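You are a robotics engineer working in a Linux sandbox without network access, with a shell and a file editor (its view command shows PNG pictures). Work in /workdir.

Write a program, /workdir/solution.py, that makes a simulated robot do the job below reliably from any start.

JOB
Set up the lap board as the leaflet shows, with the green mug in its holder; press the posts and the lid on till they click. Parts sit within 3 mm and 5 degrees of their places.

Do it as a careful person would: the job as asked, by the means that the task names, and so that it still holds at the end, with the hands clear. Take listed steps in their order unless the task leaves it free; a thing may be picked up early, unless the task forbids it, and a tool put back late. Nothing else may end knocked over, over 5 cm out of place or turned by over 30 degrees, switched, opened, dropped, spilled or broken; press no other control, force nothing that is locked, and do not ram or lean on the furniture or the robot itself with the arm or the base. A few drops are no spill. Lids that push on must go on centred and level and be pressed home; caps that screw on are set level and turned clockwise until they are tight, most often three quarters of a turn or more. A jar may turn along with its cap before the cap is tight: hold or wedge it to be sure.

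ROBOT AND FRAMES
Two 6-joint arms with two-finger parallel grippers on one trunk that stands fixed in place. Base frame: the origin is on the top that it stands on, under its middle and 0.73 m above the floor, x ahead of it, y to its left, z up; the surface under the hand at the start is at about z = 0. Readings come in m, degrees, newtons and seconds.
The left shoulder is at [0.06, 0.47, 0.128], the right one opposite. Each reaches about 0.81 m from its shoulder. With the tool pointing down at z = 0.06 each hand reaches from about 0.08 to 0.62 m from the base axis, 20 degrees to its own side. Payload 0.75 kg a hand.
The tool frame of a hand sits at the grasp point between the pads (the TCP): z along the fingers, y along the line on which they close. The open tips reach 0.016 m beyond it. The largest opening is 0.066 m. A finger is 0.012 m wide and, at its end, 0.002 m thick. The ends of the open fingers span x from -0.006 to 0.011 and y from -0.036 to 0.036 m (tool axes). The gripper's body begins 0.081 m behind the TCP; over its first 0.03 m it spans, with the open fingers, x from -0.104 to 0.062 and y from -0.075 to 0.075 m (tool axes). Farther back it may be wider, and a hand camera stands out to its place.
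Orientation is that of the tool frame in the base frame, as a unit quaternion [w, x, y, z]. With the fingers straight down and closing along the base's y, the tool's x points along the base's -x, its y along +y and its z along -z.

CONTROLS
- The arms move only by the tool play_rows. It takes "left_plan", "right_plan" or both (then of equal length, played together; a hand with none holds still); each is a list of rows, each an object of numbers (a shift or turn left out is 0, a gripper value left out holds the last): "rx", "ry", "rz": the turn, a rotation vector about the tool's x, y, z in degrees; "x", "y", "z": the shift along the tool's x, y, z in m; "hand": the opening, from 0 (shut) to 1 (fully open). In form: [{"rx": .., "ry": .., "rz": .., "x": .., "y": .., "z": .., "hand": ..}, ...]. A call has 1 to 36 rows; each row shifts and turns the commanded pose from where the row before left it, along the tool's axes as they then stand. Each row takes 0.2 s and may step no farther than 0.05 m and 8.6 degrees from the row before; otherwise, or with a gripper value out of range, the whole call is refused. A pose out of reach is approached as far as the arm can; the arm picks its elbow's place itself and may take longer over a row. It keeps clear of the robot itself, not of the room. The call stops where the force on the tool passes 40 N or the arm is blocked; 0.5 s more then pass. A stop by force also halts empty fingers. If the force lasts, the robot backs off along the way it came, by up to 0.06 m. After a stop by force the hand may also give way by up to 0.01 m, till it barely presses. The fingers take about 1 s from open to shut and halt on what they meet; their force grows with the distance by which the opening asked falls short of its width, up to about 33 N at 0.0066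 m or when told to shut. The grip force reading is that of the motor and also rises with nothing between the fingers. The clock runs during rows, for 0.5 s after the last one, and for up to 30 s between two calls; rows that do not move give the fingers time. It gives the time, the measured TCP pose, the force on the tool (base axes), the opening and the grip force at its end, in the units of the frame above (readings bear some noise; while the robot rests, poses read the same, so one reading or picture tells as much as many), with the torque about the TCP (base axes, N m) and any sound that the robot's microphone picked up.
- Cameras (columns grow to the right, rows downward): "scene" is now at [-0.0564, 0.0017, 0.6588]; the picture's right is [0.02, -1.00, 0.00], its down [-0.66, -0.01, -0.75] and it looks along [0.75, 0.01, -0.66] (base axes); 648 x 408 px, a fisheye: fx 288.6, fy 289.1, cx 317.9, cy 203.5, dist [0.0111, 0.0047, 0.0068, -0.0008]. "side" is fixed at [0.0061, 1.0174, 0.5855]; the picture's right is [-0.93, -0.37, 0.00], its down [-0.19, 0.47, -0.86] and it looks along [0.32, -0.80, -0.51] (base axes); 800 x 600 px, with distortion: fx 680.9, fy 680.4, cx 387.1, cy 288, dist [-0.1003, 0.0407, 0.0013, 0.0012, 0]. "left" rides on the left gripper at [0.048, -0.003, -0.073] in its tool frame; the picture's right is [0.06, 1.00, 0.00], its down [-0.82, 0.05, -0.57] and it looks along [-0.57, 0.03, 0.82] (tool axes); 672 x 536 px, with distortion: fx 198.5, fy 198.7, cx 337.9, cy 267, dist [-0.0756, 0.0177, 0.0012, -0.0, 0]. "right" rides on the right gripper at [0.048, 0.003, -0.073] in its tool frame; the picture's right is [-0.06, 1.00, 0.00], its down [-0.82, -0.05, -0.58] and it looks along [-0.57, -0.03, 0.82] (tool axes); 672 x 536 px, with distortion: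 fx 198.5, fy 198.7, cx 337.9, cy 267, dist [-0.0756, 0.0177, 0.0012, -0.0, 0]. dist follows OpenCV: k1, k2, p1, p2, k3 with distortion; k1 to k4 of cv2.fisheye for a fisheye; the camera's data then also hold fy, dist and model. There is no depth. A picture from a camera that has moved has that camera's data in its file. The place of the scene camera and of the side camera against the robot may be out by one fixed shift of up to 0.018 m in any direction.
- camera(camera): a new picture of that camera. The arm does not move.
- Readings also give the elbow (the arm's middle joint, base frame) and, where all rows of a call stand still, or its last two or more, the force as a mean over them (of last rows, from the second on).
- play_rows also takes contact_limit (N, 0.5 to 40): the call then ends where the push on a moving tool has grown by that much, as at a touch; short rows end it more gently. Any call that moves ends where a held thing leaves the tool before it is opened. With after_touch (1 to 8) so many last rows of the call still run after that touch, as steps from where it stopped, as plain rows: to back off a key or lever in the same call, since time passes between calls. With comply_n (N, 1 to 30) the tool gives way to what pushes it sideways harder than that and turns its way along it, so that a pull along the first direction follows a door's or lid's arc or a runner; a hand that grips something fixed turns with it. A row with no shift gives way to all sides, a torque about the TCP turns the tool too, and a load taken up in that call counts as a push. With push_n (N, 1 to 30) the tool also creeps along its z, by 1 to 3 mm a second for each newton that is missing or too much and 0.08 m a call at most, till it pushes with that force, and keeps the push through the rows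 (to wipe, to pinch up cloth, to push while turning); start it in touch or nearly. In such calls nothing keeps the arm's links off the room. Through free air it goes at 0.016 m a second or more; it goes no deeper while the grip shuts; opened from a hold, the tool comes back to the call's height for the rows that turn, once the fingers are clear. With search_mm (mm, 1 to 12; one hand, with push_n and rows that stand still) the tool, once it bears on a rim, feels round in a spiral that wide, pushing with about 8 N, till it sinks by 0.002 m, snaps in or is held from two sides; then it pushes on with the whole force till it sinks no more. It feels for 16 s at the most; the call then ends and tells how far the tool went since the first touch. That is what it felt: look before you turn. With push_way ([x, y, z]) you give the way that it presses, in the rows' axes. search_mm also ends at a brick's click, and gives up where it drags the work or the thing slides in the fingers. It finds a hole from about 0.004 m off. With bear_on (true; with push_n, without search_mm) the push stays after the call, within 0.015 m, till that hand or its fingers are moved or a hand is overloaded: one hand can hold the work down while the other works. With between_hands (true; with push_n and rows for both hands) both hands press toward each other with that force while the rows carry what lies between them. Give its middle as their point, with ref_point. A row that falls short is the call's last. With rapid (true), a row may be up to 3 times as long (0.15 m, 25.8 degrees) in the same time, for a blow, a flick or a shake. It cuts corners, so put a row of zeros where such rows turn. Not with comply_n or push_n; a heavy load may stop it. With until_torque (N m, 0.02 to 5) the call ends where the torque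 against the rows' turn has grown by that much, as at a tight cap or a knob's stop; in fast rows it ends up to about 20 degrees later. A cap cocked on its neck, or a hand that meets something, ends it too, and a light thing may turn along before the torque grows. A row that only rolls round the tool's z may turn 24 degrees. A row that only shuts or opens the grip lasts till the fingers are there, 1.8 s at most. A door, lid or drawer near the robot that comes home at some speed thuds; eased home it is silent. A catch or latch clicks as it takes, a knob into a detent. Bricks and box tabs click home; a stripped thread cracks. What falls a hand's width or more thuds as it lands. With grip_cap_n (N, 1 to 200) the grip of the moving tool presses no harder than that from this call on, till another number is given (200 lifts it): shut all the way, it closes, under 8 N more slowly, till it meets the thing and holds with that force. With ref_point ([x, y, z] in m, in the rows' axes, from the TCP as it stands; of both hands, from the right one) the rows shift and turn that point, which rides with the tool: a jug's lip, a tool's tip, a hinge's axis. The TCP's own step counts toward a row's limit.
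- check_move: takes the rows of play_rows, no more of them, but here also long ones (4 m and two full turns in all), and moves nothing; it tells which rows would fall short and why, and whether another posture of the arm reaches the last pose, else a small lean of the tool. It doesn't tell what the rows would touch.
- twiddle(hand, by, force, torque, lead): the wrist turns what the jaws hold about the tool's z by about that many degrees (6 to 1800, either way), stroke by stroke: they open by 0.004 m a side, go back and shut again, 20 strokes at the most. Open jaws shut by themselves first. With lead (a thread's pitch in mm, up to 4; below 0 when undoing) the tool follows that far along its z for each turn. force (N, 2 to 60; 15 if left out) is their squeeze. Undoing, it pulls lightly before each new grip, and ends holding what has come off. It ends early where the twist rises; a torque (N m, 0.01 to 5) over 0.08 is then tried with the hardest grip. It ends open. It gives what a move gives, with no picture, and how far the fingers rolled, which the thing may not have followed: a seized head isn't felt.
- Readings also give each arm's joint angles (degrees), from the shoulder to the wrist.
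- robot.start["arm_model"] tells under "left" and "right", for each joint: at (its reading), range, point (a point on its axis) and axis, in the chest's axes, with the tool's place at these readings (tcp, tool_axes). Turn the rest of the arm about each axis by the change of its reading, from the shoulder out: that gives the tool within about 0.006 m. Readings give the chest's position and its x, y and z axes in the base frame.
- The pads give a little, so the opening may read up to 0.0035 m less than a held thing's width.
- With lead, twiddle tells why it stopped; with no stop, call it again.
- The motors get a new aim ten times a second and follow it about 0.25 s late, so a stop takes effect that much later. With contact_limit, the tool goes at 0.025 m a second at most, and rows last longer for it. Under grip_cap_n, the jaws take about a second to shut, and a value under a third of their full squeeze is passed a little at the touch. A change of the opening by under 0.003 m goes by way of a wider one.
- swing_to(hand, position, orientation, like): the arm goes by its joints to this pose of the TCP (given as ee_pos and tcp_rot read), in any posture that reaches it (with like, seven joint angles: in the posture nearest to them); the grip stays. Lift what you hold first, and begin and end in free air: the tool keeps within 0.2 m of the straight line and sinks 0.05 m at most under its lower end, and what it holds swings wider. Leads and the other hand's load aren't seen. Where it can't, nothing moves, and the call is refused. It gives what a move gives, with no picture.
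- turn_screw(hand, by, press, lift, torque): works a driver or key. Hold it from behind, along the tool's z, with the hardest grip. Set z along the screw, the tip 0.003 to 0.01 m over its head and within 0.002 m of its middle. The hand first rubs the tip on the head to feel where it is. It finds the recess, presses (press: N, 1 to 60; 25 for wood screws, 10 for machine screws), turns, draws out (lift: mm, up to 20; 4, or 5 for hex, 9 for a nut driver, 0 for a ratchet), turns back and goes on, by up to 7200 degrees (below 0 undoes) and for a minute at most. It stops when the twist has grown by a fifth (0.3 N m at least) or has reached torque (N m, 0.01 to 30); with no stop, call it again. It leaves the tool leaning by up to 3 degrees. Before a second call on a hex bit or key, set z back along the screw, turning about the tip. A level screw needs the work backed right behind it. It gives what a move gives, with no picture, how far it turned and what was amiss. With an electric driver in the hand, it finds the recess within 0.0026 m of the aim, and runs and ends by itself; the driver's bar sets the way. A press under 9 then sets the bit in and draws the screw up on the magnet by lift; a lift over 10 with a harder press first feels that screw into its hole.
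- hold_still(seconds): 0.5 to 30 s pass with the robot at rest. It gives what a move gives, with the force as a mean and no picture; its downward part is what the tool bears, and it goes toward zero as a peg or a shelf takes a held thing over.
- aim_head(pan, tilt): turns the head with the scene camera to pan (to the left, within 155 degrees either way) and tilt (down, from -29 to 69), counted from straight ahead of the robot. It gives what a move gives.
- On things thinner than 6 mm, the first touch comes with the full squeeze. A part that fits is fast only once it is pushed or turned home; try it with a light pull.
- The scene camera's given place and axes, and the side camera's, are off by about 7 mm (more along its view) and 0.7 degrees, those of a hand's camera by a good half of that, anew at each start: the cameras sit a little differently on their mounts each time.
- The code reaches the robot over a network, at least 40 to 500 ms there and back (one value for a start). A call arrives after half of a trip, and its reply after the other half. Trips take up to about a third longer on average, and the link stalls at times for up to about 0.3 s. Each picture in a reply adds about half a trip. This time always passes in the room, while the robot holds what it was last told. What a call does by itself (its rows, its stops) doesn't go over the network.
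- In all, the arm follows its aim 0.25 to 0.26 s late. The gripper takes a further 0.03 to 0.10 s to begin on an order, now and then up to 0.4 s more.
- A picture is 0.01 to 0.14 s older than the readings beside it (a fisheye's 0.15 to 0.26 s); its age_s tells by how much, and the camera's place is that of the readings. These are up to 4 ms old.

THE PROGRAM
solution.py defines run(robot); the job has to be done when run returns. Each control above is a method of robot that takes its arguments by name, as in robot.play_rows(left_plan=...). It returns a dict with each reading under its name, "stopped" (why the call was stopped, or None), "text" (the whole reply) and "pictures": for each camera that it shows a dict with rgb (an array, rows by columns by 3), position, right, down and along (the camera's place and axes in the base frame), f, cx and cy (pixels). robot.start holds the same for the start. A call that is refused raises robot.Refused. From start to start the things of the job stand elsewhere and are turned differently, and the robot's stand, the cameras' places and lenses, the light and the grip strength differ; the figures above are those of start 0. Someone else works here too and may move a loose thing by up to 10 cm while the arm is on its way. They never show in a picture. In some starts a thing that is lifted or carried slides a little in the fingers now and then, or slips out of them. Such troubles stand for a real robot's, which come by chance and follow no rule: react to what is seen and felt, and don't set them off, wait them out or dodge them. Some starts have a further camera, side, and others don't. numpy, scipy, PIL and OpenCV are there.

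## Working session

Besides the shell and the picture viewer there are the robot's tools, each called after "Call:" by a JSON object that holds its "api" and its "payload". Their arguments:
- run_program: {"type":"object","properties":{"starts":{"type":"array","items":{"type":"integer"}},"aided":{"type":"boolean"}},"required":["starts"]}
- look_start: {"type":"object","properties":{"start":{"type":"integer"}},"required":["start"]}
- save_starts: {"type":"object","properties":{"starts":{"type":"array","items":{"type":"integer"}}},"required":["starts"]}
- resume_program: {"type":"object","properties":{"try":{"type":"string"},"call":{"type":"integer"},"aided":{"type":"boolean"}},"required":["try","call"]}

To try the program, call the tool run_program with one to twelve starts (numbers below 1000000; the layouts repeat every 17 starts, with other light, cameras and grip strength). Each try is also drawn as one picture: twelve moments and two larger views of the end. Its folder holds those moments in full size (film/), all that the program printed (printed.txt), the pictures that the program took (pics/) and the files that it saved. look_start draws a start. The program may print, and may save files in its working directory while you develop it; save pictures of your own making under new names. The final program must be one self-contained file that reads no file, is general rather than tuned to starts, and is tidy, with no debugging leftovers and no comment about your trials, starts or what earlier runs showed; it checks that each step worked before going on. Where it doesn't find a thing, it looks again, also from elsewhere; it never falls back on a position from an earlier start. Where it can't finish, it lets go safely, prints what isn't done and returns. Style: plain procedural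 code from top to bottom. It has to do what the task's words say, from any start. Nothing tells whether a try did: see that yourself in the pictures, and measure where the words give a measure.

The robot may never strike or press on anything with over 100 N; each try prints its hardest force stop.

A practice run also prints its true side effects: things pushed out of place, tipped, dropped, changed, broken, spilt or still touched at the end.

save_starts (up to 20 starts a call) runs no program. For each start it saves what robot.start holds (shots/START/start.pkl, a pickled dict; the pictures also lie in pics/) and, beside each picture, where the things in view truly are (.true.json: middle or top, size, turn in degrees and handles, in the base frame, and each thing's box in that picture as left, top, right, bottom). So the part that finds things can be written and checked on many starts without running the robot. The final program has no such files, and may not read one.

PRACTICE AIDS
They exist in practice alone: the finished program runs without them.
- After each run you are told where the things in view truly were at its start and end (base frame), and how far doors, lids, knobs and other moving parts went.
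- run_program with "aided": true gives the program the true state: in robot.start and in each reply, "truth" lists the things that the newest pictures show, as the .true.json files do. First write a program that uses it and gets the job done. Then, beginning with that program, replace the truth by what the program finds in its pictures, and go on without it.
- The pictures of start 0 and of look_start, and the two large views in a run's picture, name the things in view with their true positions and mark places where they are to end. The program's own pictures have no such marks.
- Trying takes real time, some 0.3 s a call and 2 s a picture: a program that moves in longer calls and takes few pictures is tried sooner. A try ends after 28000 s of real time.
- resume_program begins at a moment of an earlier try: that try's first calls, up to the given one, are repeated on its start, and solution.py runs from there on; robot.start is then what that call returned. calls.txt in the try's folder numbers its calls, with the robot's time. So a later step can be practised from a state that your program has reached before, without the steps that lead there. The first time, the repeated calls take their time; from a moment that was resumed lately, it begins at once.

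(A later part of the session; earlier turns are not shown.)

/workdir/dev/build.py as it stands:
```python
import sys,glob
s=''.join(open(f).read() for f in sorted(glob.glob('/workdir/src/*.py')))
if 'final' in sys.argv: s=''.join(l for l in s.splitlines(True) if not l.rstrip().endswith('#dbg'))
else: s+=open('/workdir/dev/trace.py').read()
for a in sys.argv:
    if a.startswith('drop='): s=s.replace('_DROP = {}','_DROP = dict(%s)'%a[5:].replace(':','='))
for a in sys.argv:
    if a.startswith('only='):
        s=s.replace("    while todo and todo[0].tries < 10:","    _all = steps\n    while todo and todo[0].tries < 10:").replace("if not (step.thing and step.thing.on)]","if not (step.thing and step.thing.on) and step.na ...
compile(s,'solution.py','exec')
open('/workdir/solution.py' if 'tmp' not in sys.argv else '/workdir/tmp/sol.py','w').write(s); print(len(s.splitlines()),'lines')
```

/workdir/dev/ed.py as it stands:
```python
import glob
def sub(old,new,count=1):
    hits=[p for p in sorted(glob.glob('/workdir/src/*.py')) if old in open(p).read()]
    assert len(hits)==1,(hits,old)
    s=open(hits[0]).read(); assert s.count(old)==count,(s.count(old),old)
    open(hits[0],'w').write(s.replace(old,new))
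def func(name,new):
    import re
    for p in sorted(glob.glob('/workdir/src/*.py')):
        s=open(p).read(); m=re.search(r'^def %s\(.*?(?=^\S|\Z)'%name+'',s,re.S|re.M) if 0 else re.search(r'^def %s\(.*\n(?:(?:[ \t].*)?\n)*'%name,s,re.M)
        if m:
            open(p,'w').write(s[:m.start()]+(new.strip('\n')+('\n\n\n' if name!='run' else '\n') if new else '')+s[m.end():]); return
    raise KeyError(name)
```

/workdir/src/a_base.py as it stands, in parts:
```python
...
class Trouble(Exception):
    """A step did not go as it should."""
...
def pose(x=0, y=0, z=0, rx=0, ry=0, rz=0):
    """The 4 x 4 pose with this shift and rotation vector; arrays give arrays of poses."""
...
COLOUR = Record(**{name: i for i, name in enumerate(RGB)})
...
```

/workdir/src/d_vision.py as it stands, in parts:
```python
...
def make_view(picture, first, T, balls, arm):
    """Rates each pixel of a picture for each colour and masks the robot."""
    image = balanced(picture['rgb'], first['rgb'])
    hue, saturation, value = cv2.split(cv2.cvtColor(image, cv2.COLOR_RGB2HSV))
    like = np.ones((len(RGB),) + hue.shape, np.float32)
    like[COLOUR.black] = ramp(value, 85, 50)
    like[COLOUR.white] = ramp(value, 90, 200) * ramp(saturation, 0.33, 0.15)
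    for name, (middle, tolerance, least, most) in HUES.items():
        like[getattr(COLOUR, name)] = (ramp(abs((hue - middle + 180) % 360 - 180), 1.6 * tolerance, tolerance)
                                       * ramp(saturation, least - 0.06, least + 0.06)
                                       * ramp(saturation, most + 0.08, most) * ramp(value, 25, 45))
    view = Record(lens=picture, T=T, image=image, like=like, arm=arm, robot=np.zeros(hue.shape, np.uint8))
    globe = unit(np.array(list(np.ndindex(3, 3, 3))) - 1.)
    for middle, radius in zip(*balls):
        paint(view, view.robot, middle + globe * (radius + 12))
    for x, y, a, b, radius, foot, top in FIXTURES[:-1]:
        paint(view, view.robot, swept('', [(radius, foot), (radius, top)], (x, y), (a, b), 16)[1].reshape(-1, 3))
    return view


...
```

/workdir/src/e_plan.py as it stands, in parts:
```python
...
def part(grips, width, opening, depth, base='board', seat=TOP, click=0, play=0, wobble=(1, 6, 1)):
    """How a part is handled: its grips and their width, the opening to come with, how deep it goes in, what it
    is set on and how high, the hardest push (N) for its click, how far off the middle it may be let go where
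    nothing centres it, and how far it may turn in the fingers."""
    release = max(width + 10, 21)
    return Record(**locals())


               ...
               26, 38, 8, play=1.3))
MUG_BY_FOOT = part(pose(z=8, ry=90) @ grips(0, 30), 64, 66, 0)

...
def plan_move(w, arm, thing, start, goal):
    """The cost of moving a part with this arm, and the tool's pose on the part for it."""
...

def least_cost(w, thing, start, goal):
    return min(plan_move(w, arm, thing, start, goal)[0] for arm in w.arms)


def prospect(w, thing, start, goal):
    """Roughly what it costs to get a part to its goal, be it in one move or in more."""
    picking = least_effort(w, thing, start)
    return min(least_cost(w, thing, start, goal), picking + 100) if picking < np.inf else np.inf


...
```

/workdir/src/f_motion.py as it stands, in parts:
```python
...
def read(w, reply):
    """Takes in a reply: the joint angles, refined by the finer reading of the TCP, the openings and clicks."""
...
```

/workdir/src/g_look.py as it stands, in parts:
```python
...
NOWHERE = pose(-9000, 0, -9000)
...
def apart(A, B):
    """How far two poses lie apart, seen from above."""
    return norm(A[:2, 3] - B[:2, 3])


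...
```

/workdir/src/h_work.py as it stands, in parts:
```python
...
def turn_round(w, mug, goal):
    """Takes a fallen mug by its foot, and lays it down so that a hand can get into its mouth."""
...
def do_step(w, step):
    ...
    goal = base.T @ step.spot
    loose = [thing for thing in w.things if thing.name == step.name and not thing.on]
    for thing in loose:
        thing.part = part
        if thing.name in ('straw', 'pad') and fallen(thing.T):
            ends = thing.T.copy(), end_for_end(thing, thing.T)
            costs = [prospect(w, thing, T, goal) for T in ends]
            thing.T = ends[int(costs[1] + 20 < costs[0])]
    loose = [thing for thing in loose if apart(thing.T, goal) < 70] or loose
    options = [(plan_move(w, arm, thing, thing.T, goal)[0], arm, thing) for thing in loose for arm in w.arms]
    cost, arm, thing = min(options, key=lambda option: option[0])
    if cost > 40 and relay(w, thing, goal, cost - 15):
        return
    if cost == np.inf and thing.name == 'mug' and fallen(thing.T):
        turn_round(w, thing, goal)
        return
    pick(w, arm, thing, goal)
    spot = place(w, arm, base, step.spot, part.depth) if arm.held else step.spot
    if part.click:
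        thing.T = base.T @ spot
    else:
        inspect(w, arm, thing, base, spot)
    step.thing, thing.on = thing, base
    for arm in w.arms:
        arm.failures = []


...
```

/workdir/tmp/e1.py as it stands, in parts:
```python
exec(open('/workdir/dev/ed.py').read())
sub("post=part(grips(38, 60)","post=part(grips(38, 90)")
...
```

```bash
cd /workdir && export OMP_NUM_THREADS=1 OPENBLAS_NUM_THREADS=1 && python - <<'E'
exec(open('dev/ed.py').read())
sub("""    view = Record(lens=picture,""","""    like[COLOUR.white] *= 1 - like[COLOUR.green]
    view = Record(lens=picture,""")
sub("MUG_BY_FOOT = part(pose(z=8, ry=90)","MUG_BY_FOOT = part(pose(z=3, ry=90)")
sub("""def least_cost(w, thing, start, goal):
    return min(plan_move(w, arm, thing, start, goal)[0] for arm in w.arms)
""","""def least_cost(w, thing, start, goal):
    return min(plan_move(w, arm, thing, start, goal)[0] for arm in w.arms)


def handiest(w, things, goal):
    \"\"\"The least cost of moving one of some parts to a goal, with the arm and the part for it.\"\"\"
    options = [(plan_move(w, arm, thing, thing.T, goal)[0], arm, thing) for thing in things for arm in w.arms]
    return min(options, key=lambda option: option[0])
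""")
sub("""    loose = [thing for thing in loose if apart(thing.T, goal) < 70] or loose
    options = [(plan_move(w, arm, thing, thing.T, goal)[0], arm, thing) for thing in loose for arm in w.arms]
    cost, arm, thing = min(options, key=lambda option: option[0])
""","""    cost, arm, thing = handiest(w, [thing for thing in loose if apart(thing.T, goal) < 70] or loose, goal)
""")
sub("""        turn_round(w, thing, goal)
        return
""","""        turn_round(w, thing, goal)
        return
    if cost == np.inf:
        # The part may lie on top of what seems to be in the way; a close look will tell.
        thing.T = pose(z=25) @ thing.T
        cost, arm, thing = handiest(w, [thing], goal)
    if cost == np.inf:
        thing.T = NOWHERE
        raise Trouble('neither arm can get at the %s' % thing.name)
""")
E
python dev/build.py only=pad,mug,lid drop=mug:1.0,lid:1.0,pad:0.6,way:1.0,foot:1
```

```text
1635 lines
```

Call:
{"api": "run_program", "payload": {"starts": [155,165,167,169,170,171,172,173], "aided": true}}

```text
start 155: the program ran to its end; ended at 428 s after 251 calls; force stops 0; side effects: none; picture: runs/025_start155/film.png
truly, at the start (base frame, m): lap board middle [0.242, 0.023, 0.014], turned -179.0 degrees; holder ring middle [0.45, 0.428, 0.008], turned 148.0 degrees; grip pad middle [0.431, -0.478, 0.006], turned -167.0 degrees; trial mug middle [0.185, -0.314, 0.063], turned 86.0 degrees; long straw middle [0.419, -0.339, 0.1], turned -118.0 degrees; scoop bowl middle [0.326, 0.26, 0.023], turned -92.0 degrees; pill cup middle [0.134, 0.354, 0.019], turned -80.0 degrees; thick-handled spoon middle [0.228, -0.183, 0.013], turned 0.0 degrees; holder post middle [0.414, 0.199, 0.04], turned 76.0 degrees; holder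 post middle [0.152, 0.164, 0.04], turned -8.0 degrees; holder post middle [0.56, 0.304, 0.04], turned -129.0 degrees; mug lid middle [0.304, -0.287, 0.016], turned -106.0 degrees; leaflet middle [0.547, 0.057, 0.133], turned -90.0 degrees; straw block middle [0.419, -0.339, 0.023], turned -118.0 degrees
truly, at the end (base frame, m): lap board middle [0.242, 0.023, 0.014], turned -179.0 degrees; holder ring middle [0.45, 0.428, 0.008], turned 148.0 degrees; grip pad middle [0.144, 0.009, 0.024], turned -96.0 degrees; trial mug middle [0.146, 0.01, 0.092], turned -75.0 degrees; long straw middle [0.419, -0.339, 0.1], turned -118.0 degrees; scoop bowl middle [0.326, 0.26, 0.023], turned -92.0 degrees; pill cup middle [0.134, 0.354, 0.019], turned -80.0 degrees; thick-handled spoon middle [0.229, -0.184, 0.013], turned 1.0 degrees; holder post middle [0.414, 0.199, 0.04], turned 76.0 degrees; holder post middle [0.152, 0.164, 0.04], turned -8.0 degrees; holder post middle [0.56, 0.304, 0.04], turned -129.0 degrees; mug lid middle [0.146, 0.01, 0.163], turned -14.0 degrees; straw block middle [0.419, -0.339, 0.023], turned -118.0 degrees
Trouble: the mug is not in the fingers as it should be
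Trouble: the lid is not in the fingers as it should be
The lap board is set up.

start 165: the program ran to its end; ended at 528 s after 323 calls; force stops 0; side effects: none; picture: runs/025_start165/film.png
truly, at the start (base frame, m): lap board middle [0.268, 0.08, 0.014], turned 2.0 degrees; holder ring middle [0.112, 0.315, 0.008], turned 153.0 degrees; grip pad middle [0.096, -0.344, 0.006], turned 166.0 degrees; trial mug middle [0.391, -0.4, 0.063], turned -136.0 degrees; long straw middle [0.393, -0.267, 0.1], turned -113.0 degrees; scoop bowl middle [0.359, 0.37, 0.023], turned -86.0 degrees; pill cup middle [0.524, 0.395, 0.019], turned -81.0 degrees; thick-handled spoon middle [0.309, -0.111, 0.013], turned -1.0 degrees; holder post middle [0.48, 0.32, 0.04], turned 85.0 degrees; holder post middle [0.198, 0.565, 0.04], turned 168.0 degrees; holder post middle [0.271, 0.504, 0.04], turned -15.0 degrees; mug lid middle [0.095, -0.174, 0.016], turned -2.0 degrees; straw block middle [0.393, -0.267, 0.023], turned -113.0 degrees; cutlery grip middle [0.35, -0.726, 0.054], turned -99.0 degrees; cutlery grip middle [0.35, -0.794, 0.054], turned -94.0 degrees; cutlery grip middle [0.35, -0.862, 0.054], turned -84.0 degrees
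truly, at the end (base frame, m): lap board middle [0.268, 0.08, 0.014], turned 2.0 degrees; holder ring middle [0.112, 0.315, 0.008], turned 153.0 degrees; grip pad middle [0.367, 0.096, 0.024], turned -176.0 degrees; trial mug middle [0.365, 0.096, 0.092], turned 25.0 degrees; long straw middle [0.393, -0.267, 0.1], turned -113.0 degrees; scoop bowl middle [0.359, 0.37, 0.023], turned -86.0 degrees; pill cup middle [0.524, 0.395, 0.019], turned -81.0 degrees; thick-handled spoon middle [0.309, -0.111, 0.013], turned -1.0 degrees; holder post middle [0.48, 0.32, 0.04], turned 85.0 degrees; holder post middle [0.198, 0.565, 0.04], turned 168.0 degrees; holder post middle [0.271, 0.504, 0.04], turned -15.0 degrees; mug lid middle [0.365, 0.096, 0.163], turned 20.0 degrees; cutlery grip middle [0.35, -0.726, 0.054], turned -99.0 degrees; straw block middle [0.393, -0.267, 0.023], turned -113.0 degrees
Trouble: the pad is not in the fingers as it should be
Trouble: the mug does not go into its place
Trouble: the mug is not in the fingers as it should be
Trouble: the lid is not in the fingers as it should be
The lap board is set up.

start 167: the program ran to its end; ended at 753 s after 579 calls; force stops 0; side effects: none; picture: runs/025_start167/film.png
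truly, at the start (base frame, m): lap board middle [0.34, -0.025, 0.014], turned -87.0 degrees; holder ring middle [0.25, 0.442, 0.008], turned 68.0 degrees; grip pad middle [0.272, -0.465, 0.006], turned 163.0 degrees; trial mug middle [0.051, -0.173, 0.063], turned -60.0 degrees; long straw middle [0.376, -0.458, 0.1], turned -114.0 degrees; scoop bowl middle [0.317, 0.261, 0.023], turned -93.0 degrees; pill cup middle [0.389, 0.429, 0.019], turned -39.0 degrees; thick-handled spoon middle [0.306, -0.253, 0.013], turned 0.0 degrees; holder post middle [0.427, 0.351, 0.04], turned -55.0 degrees; holder post middle [0.195, 0.233, 0.04], turned -53.0 degrees; holder post middle [0.499, 0.2, 0.04], turned -28.0 degrees; mug lid middle [0.218, -0.356, 0.016], turned -108.0 degrees; leaflet middle [0.61, -0.075, 0.133], turned -89.0 degrees
truly, at the end (base frame, m): lap board middle [0.34, -0.025, 0.014], turned -87.0 degrees; holder ring middle [0.25, 0.442, 0.008], turned 68.0 degrees; grip pad middle [0.363, -0.122, 0.026], turned -128.0 degrees; trial mug middle [0.353, -0.118, 0.093], turned 134.0 degrees; long straw middle [0.376, -0.458, 0.1], turned -114.0 degrees; scoop bowl middle [0.317, 0.261, 0.023], turned -93.0 degrees; pill cup middle [0.389, 0.429, 0.019], turned -39.0 degrees; thick-handled spoon middle [0.306, -0.253, 0.013], turned 0.0 degrees; holder post middle [0.427, 0.351, 0.04], turned -55.0 degrees; holder post middle [0.195, 0.233, 0.04], turned -53.0 degrees; holder post middle [0.499, 0.2, 0.04], turned -28.0 degrees; mug lid middle [0.218, -0.356, 0.016], turned -108.0 degrees; straw block middle [0.376, -0.458, 0.023], turned -114.0 degrees
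Trouble: the mug is not in the fingers as it should be
Trouble: the mug does not sit well
Trouble: the mug does not sit well
Trouble: the mug does not sit well
Trouble: the mug does not sit well
Trouble: the mug does not sit well
Trouble: the mug does not sit well
Trouble: the mug is not between the fingers
Trouble: the mug does not sit well
Trouble: the mug does not sit well
Trouble: the mug does not sit well
Not done: mug, lid

start 169: the program ran to its end; ended at 1187 s after 681 calls; force stops 0; side effects: none; picture: runs/025_start169/film.png
truly, at the start (base frame, m): lap board middle [0.301, -0.028, 0.014], turned -91.0 degrees; holder ring middle [0.275, 0.452, 0.008], turned 106.0 degrees; grip pad middle [0.244, -0.437, 0.006], turned 63.0 degrees; trial mug middle [0.448, -0.36, 0.063], turned -13.0 degrees; long straw middle [0.336, -0.453, 0.1], turned -103.0 degrees; scoop bowl middle [0.323, 0.263, 0.023], turned -87.0 degrees; pill cup middle [0.433, 0.305, 0.019], turned -173.0 degrees; thick-handled spoon middle [0.314, -0.249, 0.013], turned 1.0 degrees; holder post middle [0.141, 0.087, 0.04], turned -117.0 degrees; holder post middle [0.224, 0.331, 0.04], turned 174.0 degrees; holder post middle [0.209, 0.28, 0.04], turned -18.0 degrees; mug lid middle [0.186, -0.33, 0.016], turned -88.0 degrees; leaflet middle [0.577, -0.017, 0.133], turned -96.0 degrees; straw block middle [0.336, -0.453, 0.023], turned -103.0 degrees
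truly, at the end (base frame, m): lap board middle [0.302, -0.027, 0.014], turned -91.0 degrees; holder ring middle [0.275, 0.452, 0.008], turned 106.0 degrees; grip pad middle [0.312, -0.125, 0.024], turned -19.0 degrees; trial mug middle [0.313, -0.125, 0.092], turned -87.0 degrees; long straw middle [0.336, -0.453, 0.1], turned -103.0 degrees; scoop bowl middle [0.323, 0.263, 0.023], turned -87.0 degrees; pill cup middle [0.433, 0.305, 0.019], turned -173.0 degrees; thick-handled spoon middle [0.314, -0.249, 0.013], turned 1.0 degrees; holder post middle [0.141, 0.087, 0.04], turned -117.0 degrees; holder post middle [0.224, 0.331, 0.04], turned 174.0 degrees; holder post middle [0.209, 0.28, 0.04], turned -18.0 degrees; mug lid middle [0.137, -0.25, 0.02], turned 175.0 degrees; straw block middle [0.336, -0.453, 0.023], turned -103.0 degrees
Trouble: the pad is not in the fingers as it should be
Trouble: the mug is not in the fingers as it should be
Trouble: the lid is not in the fingers as it should be
Trouble: the lid is not where it was
Trouble: the lid is not where it was
Trouble: the lid is not where it was
Trouble: the lid is not where it was
Trouble: the lid is not where it was
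Trouble: the lid is not where it was
Trouble: the lid is not where it was
Trouble: the lid is not where it was
Trouble: the lid is not where it was
Trouble: the lid is not where it was
Not done: lid

start 170: the program ran to its end; ended at 791 s after 441 calls; force stops 0; side effects: none; picture: runs/025_start170/film.png
truly, at the start (base frame, m): lap board middle [0.297, 0.054, 0.014], turned -179.0 degrees; holder ring middle [0.47, 0.519, 0.008], turned 31.0 degrees; grip pad middle [0.502, -0.334, 0.006], turned -47.0 degrees; trial mug middle [0.403, -0.169, 0.063], turned 132.0 degrees; long straw middle [0.344, -0.337, 0.1], turned -92.0 degrees; scoop bowl middle [0.277, 0.293, 0.023], turned -2.0 degrees; pill cup middle [0.498, 0.39, 0.019], turned -41.0 degrees; thick-handled spoon middle [0.227, -0.207, 0.013], turned 178.0 degrees; holder post middle [0.193, 0.39, 0.04], turned 113.0 degrees; holder post middle [0.202, 0.21, 0.04], turned 85.0 degrees; holder post middle [0.389, 0.313, 0.04], turned 128.0 degrees; mug lid middle [0.158, -0.304, 0.016], turned -70.0 degrees; leaflet middle [0.604, 0.074, 0.133], turned -90.0 degrees; straw block middle [0.344, -0.337, 0.023], turned -92.0 degrees
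truly, at the end (base frame, m): lap board middle [0.297, 0.054, 0.014], turned -179.0 degrees; holder ring middle [0.47, 0.519, 0.008], turned 31.0 degrees; grip pad middle [0.2, 0.04, 0.024], turned 9.0 degrees; trial mug middle [0.197, 0.041, 0.092], turned 79.0 degrees; long straw middle [0.344, -0.337, 0.1], turned -92.0 degrees; scoop bowl middle [0.277, 0.293, 0.023], turned -2.0 degrees; pill cup middle [0.498, 0.39, 0.019], turned -41.0 degrees; thick-handled spoon middle [0.226, -0.207, 0.013], turned 178.0 degrees; holder post middle [0.193, 0.39, 0.04], turned 113.0 degrees; holder post middle [0.202, 0.21, 0.04], turned 85.0 degrees; holder post middle [0.389, 0.313, 0.04], turned 128.0 degrees; mug lid middle [0.197, 0.041, 0.163], turned -118.0 degrees; straw block middle [0.344, -0.337, 0.023], turned -92.0 degrees; cutlery grip middle [0.35, -0.726, 0.054], turned -99.0 degrees
Trouble: the mug is not in the fingers as it should be
Trouble: the mug does not sit well
Trouble: the lid is not in the fingers as it should be
Trouble: the lid is not where it was
Trouble: the lid is not where it was
Trouble: the lid is not where it was
Trouble: the lid is not where it was
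Trouble: the lid is not where it was
Trouble: the lid is not where it was
Trouble: the lid is not where it was
The lap board is set up.

start 171: the program ran to its end; ended at 404 s after 239 calls; force stops 0; side effects: none; picture: runs/025_start171/film.png
truly, at the start (base frame, m): lap board middle [0.289, -0.006, 0.014], turned -85.0 degrees; holder ring middle [0.341, 0.441, 0.008], turned 51.0 degrees; grip pad middle [0.293, -0.282, 0.006], turned -92.0 degrees; trial mug middle [0.416, -0.438, 0.063], turned -29.0 degrees; long straw middle [0.288, -0.465, 0.1], turned -112.0 degrees; scoop bowl middle [0.34, 0.262, 0.023], turned -93.0 degrees; pill cup middle [0.508, 0.265, 0.019], turned 146.0 degrees; thick-handled spoon middle [0.525, -0.285, 0.013], turned -170.0 degrees; holder post middle [0.185, 0.32, 0.04], turned 89.0 degrees; holder post middle [0.088, 0.242, 0.04], turned -92.0 degrees; holder post middle [0.128, 0.363, 0.04], turned -15.0 degrees; mug lid middle [0.055, -0.277, 0.016], turned 1.0 degrees; leaflet middle [0.559, -0.021, 0.133], turned -88.0 degrees; straw block middle [0.288, -0.465, 0.023], turned -112.0 degrees
truly, at the end (base frame, m): lap board middle [0.289, -0.006, 0.014], turned -85.0 degrees; holder ring middle [0.341, 0.441, 0.008], turned 51.0 degrees; grip pad middle [0.309, -0.101, 0.024], turned -152.0 degrees; trial mug middle [0.311, -0.101, 0.092], turned 17.0 degrees; long straw middle [0.288, -0.465, 0.1], turned -112.0 degrees; scoop bowl middle [0.34, 0.262, 0.023], turned -93.0 degrees; pill cup middle [0.508, 0.265, 0.019], turned 146.0 degrees; thick-handled spoon middle [0.527, -0.285, 0.013], turned -178.0 degrees; holder post middle [0.185, 0.32, 0.04], turned 89.0 degrees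; holder post middle [0.088, 0.242, 0.04], turned -92.0 degrees; holder post middle [0.128, 0.363, 0.04], turned -15.0 degrees; mug lid middle [0.311, -0.101, 0.163], turned -169.0 degrees; straw block middle [0.288, -0.465, 0.023], turned -112.0 degrees
Trouble: the pad is not in the fingers as it should be
Trouble: the mug is not in the fingers as it should be
Trouble: the lid is not in the fingers as it should be
The lap board is set up.

start 172: the program ran to its end; ended at 439 s after 251 calls; force stops 0; side effects: none; picture: runs/025_start172/film.png
truly, at the start (base frame, m): lap board middle [0.242, 0.023, 0.014], turned -179.0 degrees; holder ring middle [0.45, 0.428, 0.008], turned 148.0 degrees; grip pad middle [0.431, -0.478, 0.006], turned -167.0 degrees; trial mug middle [0.185, -0.314, 0.063], turned 86.0 degrees; long straw middle [0.419, -0.339, 0.1], turned -118.0 degrees; scoop bowl middle [0.326, 0.26, 0.023], turned -92.0 degrees; pill cup middle [0.134, 0.354, 0.019], turned -80.0 degrees; thick-handled spoon middle [0.228, -0.183, 0.013], turned 0.0 degrees; holder post middle [0.414, 0.199, 0.04], turned 76.0 degrees; holder post middle [0.152, 0.164, 0.04], turned -8.0 degrees; holder post middle [0.56, 0.304, 0.04], turned -129.0 degrees; mug lid middle [0.304, -0.287, 0.016], turned -106.0 degrees; leaflet middle [0.547, 0.057, 0.133], turned -90.0 degrees; straw block middle [0.419, -0.339, 0.023], turned -118.0 degrees
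truly, at the end (base frame, m): lap board middle [0.242, 0.023, 0.014], turned -179.0 degrees; holder ring middle [0.45, 0.428, 0.008], turned 148.0 degrees; grip pad middle [0.146, 0.009, 0.024], turned -107.0 degrees; trial mug middle [0.145, 0.009, 0.092], turned 120.0 degrees; long straw middle [0.419, -0.339, 0.1], turned -118.0 degrees; scoop bowl middle [0.326, 0.26, 0.023], turned -92.0 degrees; pill cup middle [0.134, 0.354, 0.019], turned -80.0 degrees; thick-handled spoon middle [0.228, -0.184, 0.013], turned 0.0 degrees; holder post middle [0.414, 0.199, 0.04], turned 76.0 degrees; holder post middle [0.152, 0.164, 0.04], turned -8.0 degrees; holder post middle [0.56, 0.304, 0.04], turned -129.0 degrees; mug lid middle [0.145, 0.009, 0.163], turned -10.0 degrees; straw block middle [0.419, -0.339, 0.023], turned -118.0 degrees
Trouble: the mug is not in the fingers as it should be
Trouble: the lid is not in the fingers as it should be
The lap board is set up.

start 173: the program ran to its end; ended at 446 s after 274 calls; force stops 0; side effects: none; picture: runs/025_start173/film.png
truly, at the start (base frame, m): lap board middle [0.324, 0.078, 0.014], turned -89.0 degrees; holder ring middle [0.082, 0.263, 0.008], turned 109.0 degrees; grip pad middle [0.146, -0.08, 0.006], turned 172.0 degrees; trial mug middle [0.393, -0.366, 0.063], turned -106.0 degrees; long straw middle [0.231, -0.228, 0.1], turned -53.0 degrees; scoop bowl middle [0.364, 0.369, 0.023], turned -4.0 degrees; pill cup middle [0.313, 0.539, 0.019], turned -144.0 degrees; thick-handled spoon middle [0.354, -0.146, 0.013], turned 3.0 degrees; holder post middle [0.227, 0.343, 0.04], turned 122.0 degrees; holder post middle [0.573, 0.358, 0.04], turned 43.0 degrees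; holder post middle [0.231, 0.393, 0.04], turned -81.0 degrees; mug lid middle [0.101, -0.321, 0.016], turned 50.0 degrees; leaflet middle [0.569, -0.033, 0.133], turned -92.0 degrees; straw block middle [0.231, -0.228, 0.023], turned -53.0 degrees
truly, at the end (base frame, m): lap board middle [0.324, 0.078, 0.014], turned -89.0 degrees; holder ring middle [0.082, 0.263, 0.008], turned 109.0 degrees; grip pad middle [0.337, -0.02, 0.024], turned 153.0 degrees; trial mug middle [0.341, -0.019, 0.092], turned 157.0 degrees; long straw middle [0.231, -0.228, 0.1], turned -53.0 degrees; scoop bowl middle [0.364, 0.369, 0.023], turned -4.0 degrees; pill cup middle [0.313, 0.539, 0.019], turned -144.0 degrees; thick-handled spoon middle [0.353, -0.147, 0.013], turned 3.0 degrees; holder post middle [0.227, 0.343, 0.04], turned 122.0 degrees; holder post middle [0.573, 0.358, 0.04], turned 43.0 degrees; holder post middle [0.231, 0.393, 0.04], turned -81.0 degrees; mug lid middle [0.341, -0.019, 0.163], turned -70.0 degrees; cutlery grip middle [0.35, -0.726, 0.054], turned -99.0 degrees; straw block middle [0.231, -0.228, 0.023], turned -53.0 degrees
Trouble: the pad is not in the fingers as it should be
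Trouble: the mug is not in the fingers as it should be
Trouble: the lid is not in the fingers as it should be
The lap board is set up.
```

```bash
cd /workdir; ls; ls runs | tail -30; wc -l src/*; cat dev/build.py
```

```text
dev
pics
runs
shots
solution.py
src
start0
tmp
021_start164
021_start165
022_start200
022_start201
022_start202
022_start203
022_start204
022_start205
022_start206
022_start207
022_start208
022_start209
022_start210
022_start211
023_start205
023_start211
024_start154
024_start155
024_start165
024_start166
024_start167
024_start168
025_start155
025_start165
025_start167
025_start169
025_start170
025_start171
025_start172
025_start173
  136 src/a_base.py
   55 src/b_things.py
   84 src/c_arm.py
  252 src/d_vision.py
  201 src/e_plan.py
  122 src/f_motion.py
  255 src/g_look.py
  401 src/h_work.py
 1506 total
import sys,glob
s=''.join(open(f).read() for f in sorted(glob.glob('/workdir/src/*.py')))
if 'final' in sys.argv: s=''.join(l for l in s.splitlines(True) if not l.rstrip().endswith('#dbg'))
else: s+=open('/workdir/dev/trace.py').read()
for a in sys.argv:
    if a.startswith('drop='): s=s.replace('_DROP = {}','_DROP = dict(%s)'%a[5:].replace(':','='))
for a in sys.argv:
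    if a.startswith('only='):
        s=s.replace("    while todo and todo[0].tries < 10:","    _all = steps\n    while todo and todo[0].tries < 10:").replace("if not (step.thing and step.thing.on)]","if not (step.thing and step.thing.on) and step.name in %r]"%a[5:].split(','))
compile(s,'solution.py','exec')
open('/workdir/solution.py' if 'tmp' not in sys.argv else '/workdir/tmp/sol.py','w').write(s); print(len(s.splitlines()),'lines')
```

```bash
cd /workdir; cat src/a_base.py src/b_things.py src/c_arm.py
```

```text
"""Sets up the lap board: pad, posts, ring, mug, lid, straw, pill cup, bowl and spoon.

The scene camera finds the things. The hand cameras calibrate the arms on the board, and then
measure each part before it is gripped, in the fingers and in its place.
Lengths are in mm and angles in degrees, except in the robot's own calls.
"""
from contextlib import suppress
from types import SimpleNamespace as Record

import cv2
import numpy as np
from numpy.linalg import inv, norm
from scipy.optimize import least_squares
from scipy.spatial.transform import Rotation


class Trouble(Exception):
    """A step did not go as it should."""


# ---------------------------------------------------------------- poses

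def pose(x=0, y=0, z=0, rx=0, ry=0, rz=0):
    """The 4 x 4 pose with this shift and rotation vector; arrays give arrays of poses."""
    v = np.stack(np.broadcast_arrays(x, y, z, rx, ry, rz), -1).astype(float)
    T = np.tile(np.eye(4), v.shape[:-1] + (1, 1))
    turns = Rotation.from_rotvec(v[..., 3:].reshape(-1, 3), degrees=True)
    T[..., :3, :3] = turns.as_matrix().reshape(v.shape[:-1] + (3, 3))
    T[..., :3, 3] = v[..., :3]
    return T


def unpose(T):
    """The shift and the rotation vector of a pose."""
    return np.concatenate([T[..., :3, 3], Rotation.from_matrix(T[..., :3, :3]).as_rotvec(degrees=True)], -1)


def apply(T, points):
    return np.atleast_2d(points) @ np.swapaxes(T[..., :3, :3], -1, -2) + T[..., None, :3, 3]


def unit(v):
    return v / (norm(v, axis=-1, keepdims=True) + 1e-12)


def dot(a, b):
    return (a * b).sum(-1)


def angle(a, b):
    return np.degrees(np.arccos(np.clip(dot(a, b), -1, 1)))


def ramp(value, zero, one):
    return np.clip((value - zero) / (one - zero), 0, 1)


# ---------------------------------------------------------------- shapes

# Colours as hue, its tolerance, and the least and most saturation.
HUES = dict(wood=(36, 9, 0.2, 0.62), yellow=(46, 7, 0.56, 1), orange=(22, 9, 0.52, 1), red=(1, 10, 0.3, 1),
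            blue=(220, 15, 0.35, 1), green=(115, 35, 0.11, 0.7), pink=(333, 14, 0.18, 0.7))
RGB = dict(table=(130, 130, 130), unseen=(100, 100, 100), steel=(170, 170, 170), white=(225, 225, 225),
           black=(36, 36, 36), wood=(205, 170, 115), yellow=(205, 170, 35), orange=(200, 90, 20),
           red=(160, 28, 25), blue=(35, 75, 160), green=(120, 165, 120), pink=(190, 100, 135))
COLOUR = Record(**{name: i for i, name in enumerate(RGB)})
PALETTE = np.array(list(RGB.values()), float)


def swept(colours, profile, at=(0, 0), half=(0, 0), n=64):
    """A profile of (radius, height) swept round a point or, with half, round a rectangle."""
    r, z = np.array(profile, float).T
    if half[0]:
        a = np.radians(np.add.outer([0, 90, 180, 270], np.linspace(0, 90, n // 4))).ravel()
    else:
        a = np.arange(n) * 2 * np.pi / n
    corners = np.repeat([[1, 1], [-1, 1], [-1, -1], [1, -1]], n // 4, 0) * half
    xy = (corners[:, None] * (r > 0)[:, None] + np.c_[np.cos(a), np.sin(a)][:, None] * r[:, None]) + at
    return colours, np.dstack([xy, np.tile(z, (n, 1))])


def solid(colour, profile, **where):
    return swept(colour, [(0, profile[0][1])] + profile + [(0, profile[-1][1])], **where)


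def hoop(colours, profile, **where):
    return swept(colours, profile[-1:] + profile + profile[:1], **where)


def mesh(*pieces):
    """Corners, four-sided faces, and edges (two corners and two faces each) of swept pieces."""
    corners, faces, edges, colours, piece = [], [], [], [], []
    for k, (names, grid) in enumerate(pieces):
        n, m = grid.shape[:2]
        v = sum(map(len, corners)) + np.arange(n * m).reshape(n, m)
        f = sum(map(len, faces)) + np.arange(n * (m - 1)).reshape(n, m - 1)
        w = np.roll(v, -1, 0)
        corners.append(grid.reshape(-1, 3))
        faces.append(np.stack([v[:, :-1], w[:, :-1], w[:, 1:], v[:, 1:]], -1).reshape(-1, 4))
        edges.append(np.stack([v[:, :-1], v[:, 1:], f, np.roll(f, 1, 0)], -1).reshape(-1, 4))
        edges.append(np.stack([v[:, 1:-1], w[:, 1:-1], f[:, :-1], f[:, 1:]], -1).reshape(-1, 4))
        colours.append(np.resize([getattr(COLOUR, name) for name in names.split()], f.size))
        piece.append(np.full(f.size, k))
    return Record(corners=np.vstack(corners), faces=np.vstack(faces), edges=np.vstack(edges),
                  colours=np.concatenate(colours), piece=np.concatenate(piece))


def spread_points(shape, count, colour=None):
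    """Points spread evenly over a mesh's faces of one colour; the first is the most central."""
    faces = shape.faces if colour is None else shape.faces[shape.colours == colour]
    quads = shape.corners[faces]
    s, t = np.meshgrid(np.linspace(0, 1, 3), np.linspace(0, 1, 17))
    shares = np.stack([(1 - s) * (1 - t), s * (1 - t), s * t, (1 - s) * t], -1).reshape(-1, 4)
    points = (shares @ quads).reshape(-1, 3)
    chosen = [norm(points - (points.min(0) + points.max(0)) / 2, axis=1).argmin()]
    far = np.full(len(points), np.inf)
    while len(chosen) < count:
        far = np.minimum(far, norm(points - points[chosen[-1]], axis=1))
        chosen.append(far.argmax())
    return points[chosen]


def fingers(opening):
    """The two fingers in the tool's frame: their ends exactly, the rest generously."""
    pieces = []
    for side in (1, -1):
        for colour, cuts in (('black', [(-45, -21.1, 21.4, 4.9, 26), (16, -1.6, 8.4, 0, 1.8)]),
                             ('unseen', [(-80, -20, 22, 4, 45), (-42, -22, 22, 4.2, 46), (-22, -9, 17, 4, 42),
                                         (-12, -6, 13, 4, 14)])):
            grid = np.array([[(x0, y0, z), (x1, y0, z), (x1, y1, z), (x0, y1, z)] for z, x0, x1, y0, y1 in cuts])
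            ends = np.tile(grid.mean(1, keepdims=True), (1, 4, 1))
            grid = np.concatenate([ends[:1], grid, ends[-1:]]).swapaxes(0, 1)
            pieces.append((colour, ((grid + [0, opening / 2, 0]) * [1, side, 1])[::side]))
    return mesh(*pieces)


# ---------------------------------------------------------------- the things

TOP = 18
HOLDER, CUP_RIM, BOWL_RIM, SLOT = (98, 12), (-2, 70), (-100, 35), (-105, -72)
LUGS = [(57 * np.cos(a), 57 * np.sin(a)) for a in np.radians([90, 210, 330])]
STUDS = np.add(HOLDER, LUGS)


def rim(at, inner, outer, height):
    top = TOP + height
    profile = [(outer, TOP), (outer, top - 0.6), (outer - 0.6, top), (inner + 1.75, top), (inner, top - 1.75),
               (inner, TOP)]
    return hoop('unseen unseen white white white unseen unseen', profile, at=at)


def kind(colour, pieces, bulk, period=0, lying=()):
    """A kind of thing. Its bulk is a list of rounded boxes: x, y, half length, half width, radius, foot, top.
    It looks the same when turned by period (0: by any angle), and may lie tipped by the angles in lying."""
    shape, colour = mesh(*pieces), getattr(COLOUR, colour)
    return Record(colour=colour, shape=shape, bulk=np.array(bulk, float), period=period, lying=lying,
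                  marks=spread_points(shape, 48, colour), skin=spread_points(shape, 70))


KINDS = dict(
    leaflet=kind('white', [('white', apply(pose(ry=28), solid('white', [(0.5, 0), (0.5, 303)],
                                                               half=(1, 211), n=8)[1]))],
                 [(100 + z / 4, 0, 98 - z / 4, 210, 3, 0, z + 8) for z in range(5, 270, 15)], period=360),
    board=kind('wood', [solid('wood', [(25, 3), (25, TOP)], half=(155, 85), n=32),
                        rim(BOWL_RIM, 46.5, 51, 8), rim(CUP_RIM, 17.35, 21.8, 9), rim(HOLDER, 30.3, 34.7, 5),
                        hoop('unseen unseen white unseen unseen', [(2.3, TOP), (2.3, 25.8), (0.1, 25.8), (0.1, TOP)],
                             at=SLOT, half=(52.4, 15.05), n=8)],
               [(0, 0, 155, 85, 25, 0, TOP)], period=360),
    block=kind('wood', [solid('wood', [(2, 0), (2, 45)], half=(24, 24), n=12)], [(0, 0, 24, 24, 2, 0, 45)], period=90),
    bowl=kind('red', [solid('red', [(42.5, 0), (56, 45.6)])],
              [(0, 0, 0, 0, 50, 0, 23), (0, 0, 0, 0, 56, 23, 46)], lying=[180]),
    mug=kind('green', [solid('green', [(31.5, 0), (41, 125)])],
             [(0, 0, 0, 0, 36, 0, 60), (0, 0, 0, 0, 41, 60, 125)], lying=[85.6, 180]),
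    ring=kind('yellow', [hoop('yellow', [(47.3, 0), (47.3, 16), (40, 16), (38, 14), (38, 2), (40, 0)])]
              + [solid('yellow', [(11.4, 0), (11.4, 16)], at=at, n=32) for at in LUGS],
              [(0, 0, 0, 0, 48, 0, 16)] + [(*at, 0, 0, 12, 0, 16) for at in LUGS], period=120),
    pad=kind('blue', [solid('blue', [(29, 0), (29, 11)])], [(0, 0, 0, 0, 29, 0, 11)], lying=[90]),
    cup=kind('orange', [solid('orange', [(15, 0), (19.9, 38)])], [(0, 0, 0, 0, 20, 0, 38)], lying=[82.6, 180]),
    straw=kind('pink', [solid('pink', [(3.85, 0), (3.85, 190)], n=24)], [(0, 0, 0, 0, 5, 0, 190)], lying=[90]),
    lid=kind('white', [solid('white', [(33, 0), (38, 7), (42.3, 7), (42.3, 10), (12, 10), (12, 31)])],
             [(0, 0, 0, 0, 43, 0, 10), (0, 0, 0, 0, 12, 0, 31)]),
    spoon=kind('black', [solid('black', [(0.1, 0), (2.8, 1.2), (4, 4), (4, 20), (2.8, 22.8), (0.1, 24)],
                               half=(45.5, 8.8), n=16),
                         solid('steel', [(0.5, 13.5), (0.5, 15.5)], at=(70, 0), half=(20, 3.8), n=8),
                         ('steel', solid('steel', [(9, 7), (18, 14.5)], n=24)[1] * [1.4, 1, 1] + [112, 0, 0])],
               [(0, 0, 46, 9, 4, 0, 25), (95, 0, 27, 0, 18, 0, 16)], period=360),
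    post=kind('black', [solid('black', [(9.8, 0), (9.8, 56), (8, 58)], n=32),
                        solid('steel', [(4, 58), (4, 74), (2.5, 79)], n=12)],
              [(0, 0, 0, 0, 10, 0, 58), (0, 0, 0, 0, 5, 0, 79)], lying=[90]))


# ---------------------------------------------------------------- the arms' geometry

SIDES = dict(left=1, right=-1)
LOWEST = np.array([-170, -98, 26, -165, 12, -170])
HIGHEST = np.array([170, 66, 172, 165, 122, 170])
UPPER_ARM, FOREARM, HAND = np.hypot(60, 300), 300, 199.7
PINCH = np.array([3.4, 0, 11])

# Balls (x, y, z, radius) that cover a finger, the rest of the hand, the forearm and the upper arm.
FINGER_BALLS = np.array([(0, 1, 14, 2), (7, 1, 14, 2), (-2, 3.5, 5, 3.5), (8, 3.5, 5, 3.5), (-4, 6.5, -5, 5),
                         (8, 6.5, -5, 5), (-6, 9.5, -17, 8), (9, 9.5, -17, 8), (-7, 18, -36, 15), (7, 18, -36, 15),
                         (3, 29, -42, 18), (2, 24, -64, 23)])
HAND_BALLS = np.array([(x, y, -96, 22) for x in (-15, 15) for y in (-60, -30, 0, 30, 60)]
                      + [(53, 0, -81, 16), (-86, 0, -122, 32), (-45, 0, -132, 22), (0, 0, -135, 35),
                         (0, 0, -168, 38), (0, 0, -200, 38)])
FOREARM_BALLS = np.array([(0, 0, z, 25 if 90 < z < 170 else 45) for z in range(0, 290, 35)])
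UPPER_BALLS = np.array([(0, 0, z, 48 if z < 50 or z > 250 else 30) for z in range(300, -1, -50)])

# The arms' bases and the head's pole as rounded boxes, and the zones that the robot won't let its hands into.
FIXTURES = np.array([(60, y, 0, 0, r, 0, top) for y in (470, -470) for r, top in ((108, 12), (74, 85), (62, 170))]
                    + [(-70, y, 50, 35, 10, 0, 70) for y in (470, -470)]
                    + [(x, 0, 0, 0, r, 0, top) for x, r, top in ((0, 52, 75), (-15, 42, 180), (-65, 60, 560))], float)
KEEP_OUT = np.array([(60, y, 0, 0, 116, 0, 86) for y in (470, -470)]
                    + [(-70, y, 50, 35, 10, 0, 86) for y in (470, -470)])

# The wall behind the table, and the room that things on the tables to either side may take.
BEYOND = np.array([(1240, 0, 500, 2000, 10, 0, 2000)] + [(0, y, 2000, 500, 10, 0, 100) for y in (1220, -1220)])


def shoulder(arm):
    return np.array([60, 470 * SIDES[arm.name], 128])


def links(arm, q):
    """The poses of the upper arm, the forearm and the tool at joint angles q."""
    q = np.moveaxis(np.asarray(q, float), -1, 0)
    upper = arm.stand @ pose(*shoulder(arm), rz=q[0]) @ pose(ry=q[1])
    fore = upper @ pose(60, 0, 300, ry=q[2])
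    return upper, fore, fore @ pose(z=FOREARM, rz=q[3]) @ pose(ry=q[4]) @ pose(z=HAND, rz=q[5])


def joints(arm):
    return arm.reading + arm.offsets


def tool(arm, q=None):
    return links(arm, joints(arm) if q is None else q)[2]


def solve_joints(arm, T):
    """The joint angles for tool poses T; a pose out of reach gives a straight elbow."""
    T = inv(arm.stand) @ T
    x, y, z = np.moveaxis(T[..., :3, 3] - HAND * T[..., :3, 2] - shoulder(arm), -1, 0)
    far = np.clip(np.sqrt(x * x + y * y + z * z), 10, UPPER_ARM + FOREARM - 0.01)
    bend = np.arccos((far ** 2 - UPPER_ARM ** 2 - FOREARM ** 2) / (2 * UPPER_ARM * FOREARM))
    rise = np.arccos((far ** 2 + UPPER_ARM ** 2 - FOREARM ** 2) / (2 * far * UPPER_ARM))
    crook = np.arctan2(60, 300)
    q = np.degrees([np.arctan2(y, x), np.arctan2(np.hypot(x, y), z) - rise - crook, bend + crook])
    M = inv(pose(rz=q[0]) @ pose(ry=q[1] + q[2])) @ T
    wrist = np.degrees([np.arctan2(M[..., 1, 2], M[..., 0, 2]), np.arccos(np.clip(M[..., 2, 2], -1, 1)),
                        np.arctan2(M[..., 2, 1], -M[..., 2, 0])])
    return np.stack([*q, *wrist], -1)


def leeway(arm, q):
    """How far the joints stay inside their ranges."""
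    return np.minimum(q - arm.offsets - LOWEST, HIGHEST - q + arm.offsets).min(-1)


def jacobian(arm, q, point):
    """How a point of the tool shifts, and how the tool turns, for a degree of each joint."""
    T, moved = tool(arm, q), tool(arm, q + 0.01 * np.eye(6))
    turns = Rotation.from_matrix(moved[:, :3, :3] @ T[:3, :3].T).as_rotvec(degrees=True)
    return np.c_[apply(moved, point)[:, 0] - apply(T, point), turns].T / 0.01


def arm_balls(arm, q, opening):
    """The middles and radii of the balls that cover an arm, the fingers' first."""
    finger = FINGER_BALLS + [0, opening / 2, 0, 0]
    groups = np.vstack([finger, finger * [1, -1, 1, 1], HAND_BALLS]), FOREARM_BALLS, UPPER_BALLS
    middles = [apply(T, balls[:, :3]) for T, balls in zip(links(arm, q)[::-1], groups)]
    return np.concatenate(middles, -2), np.vstack(groups)[:, 3]
```

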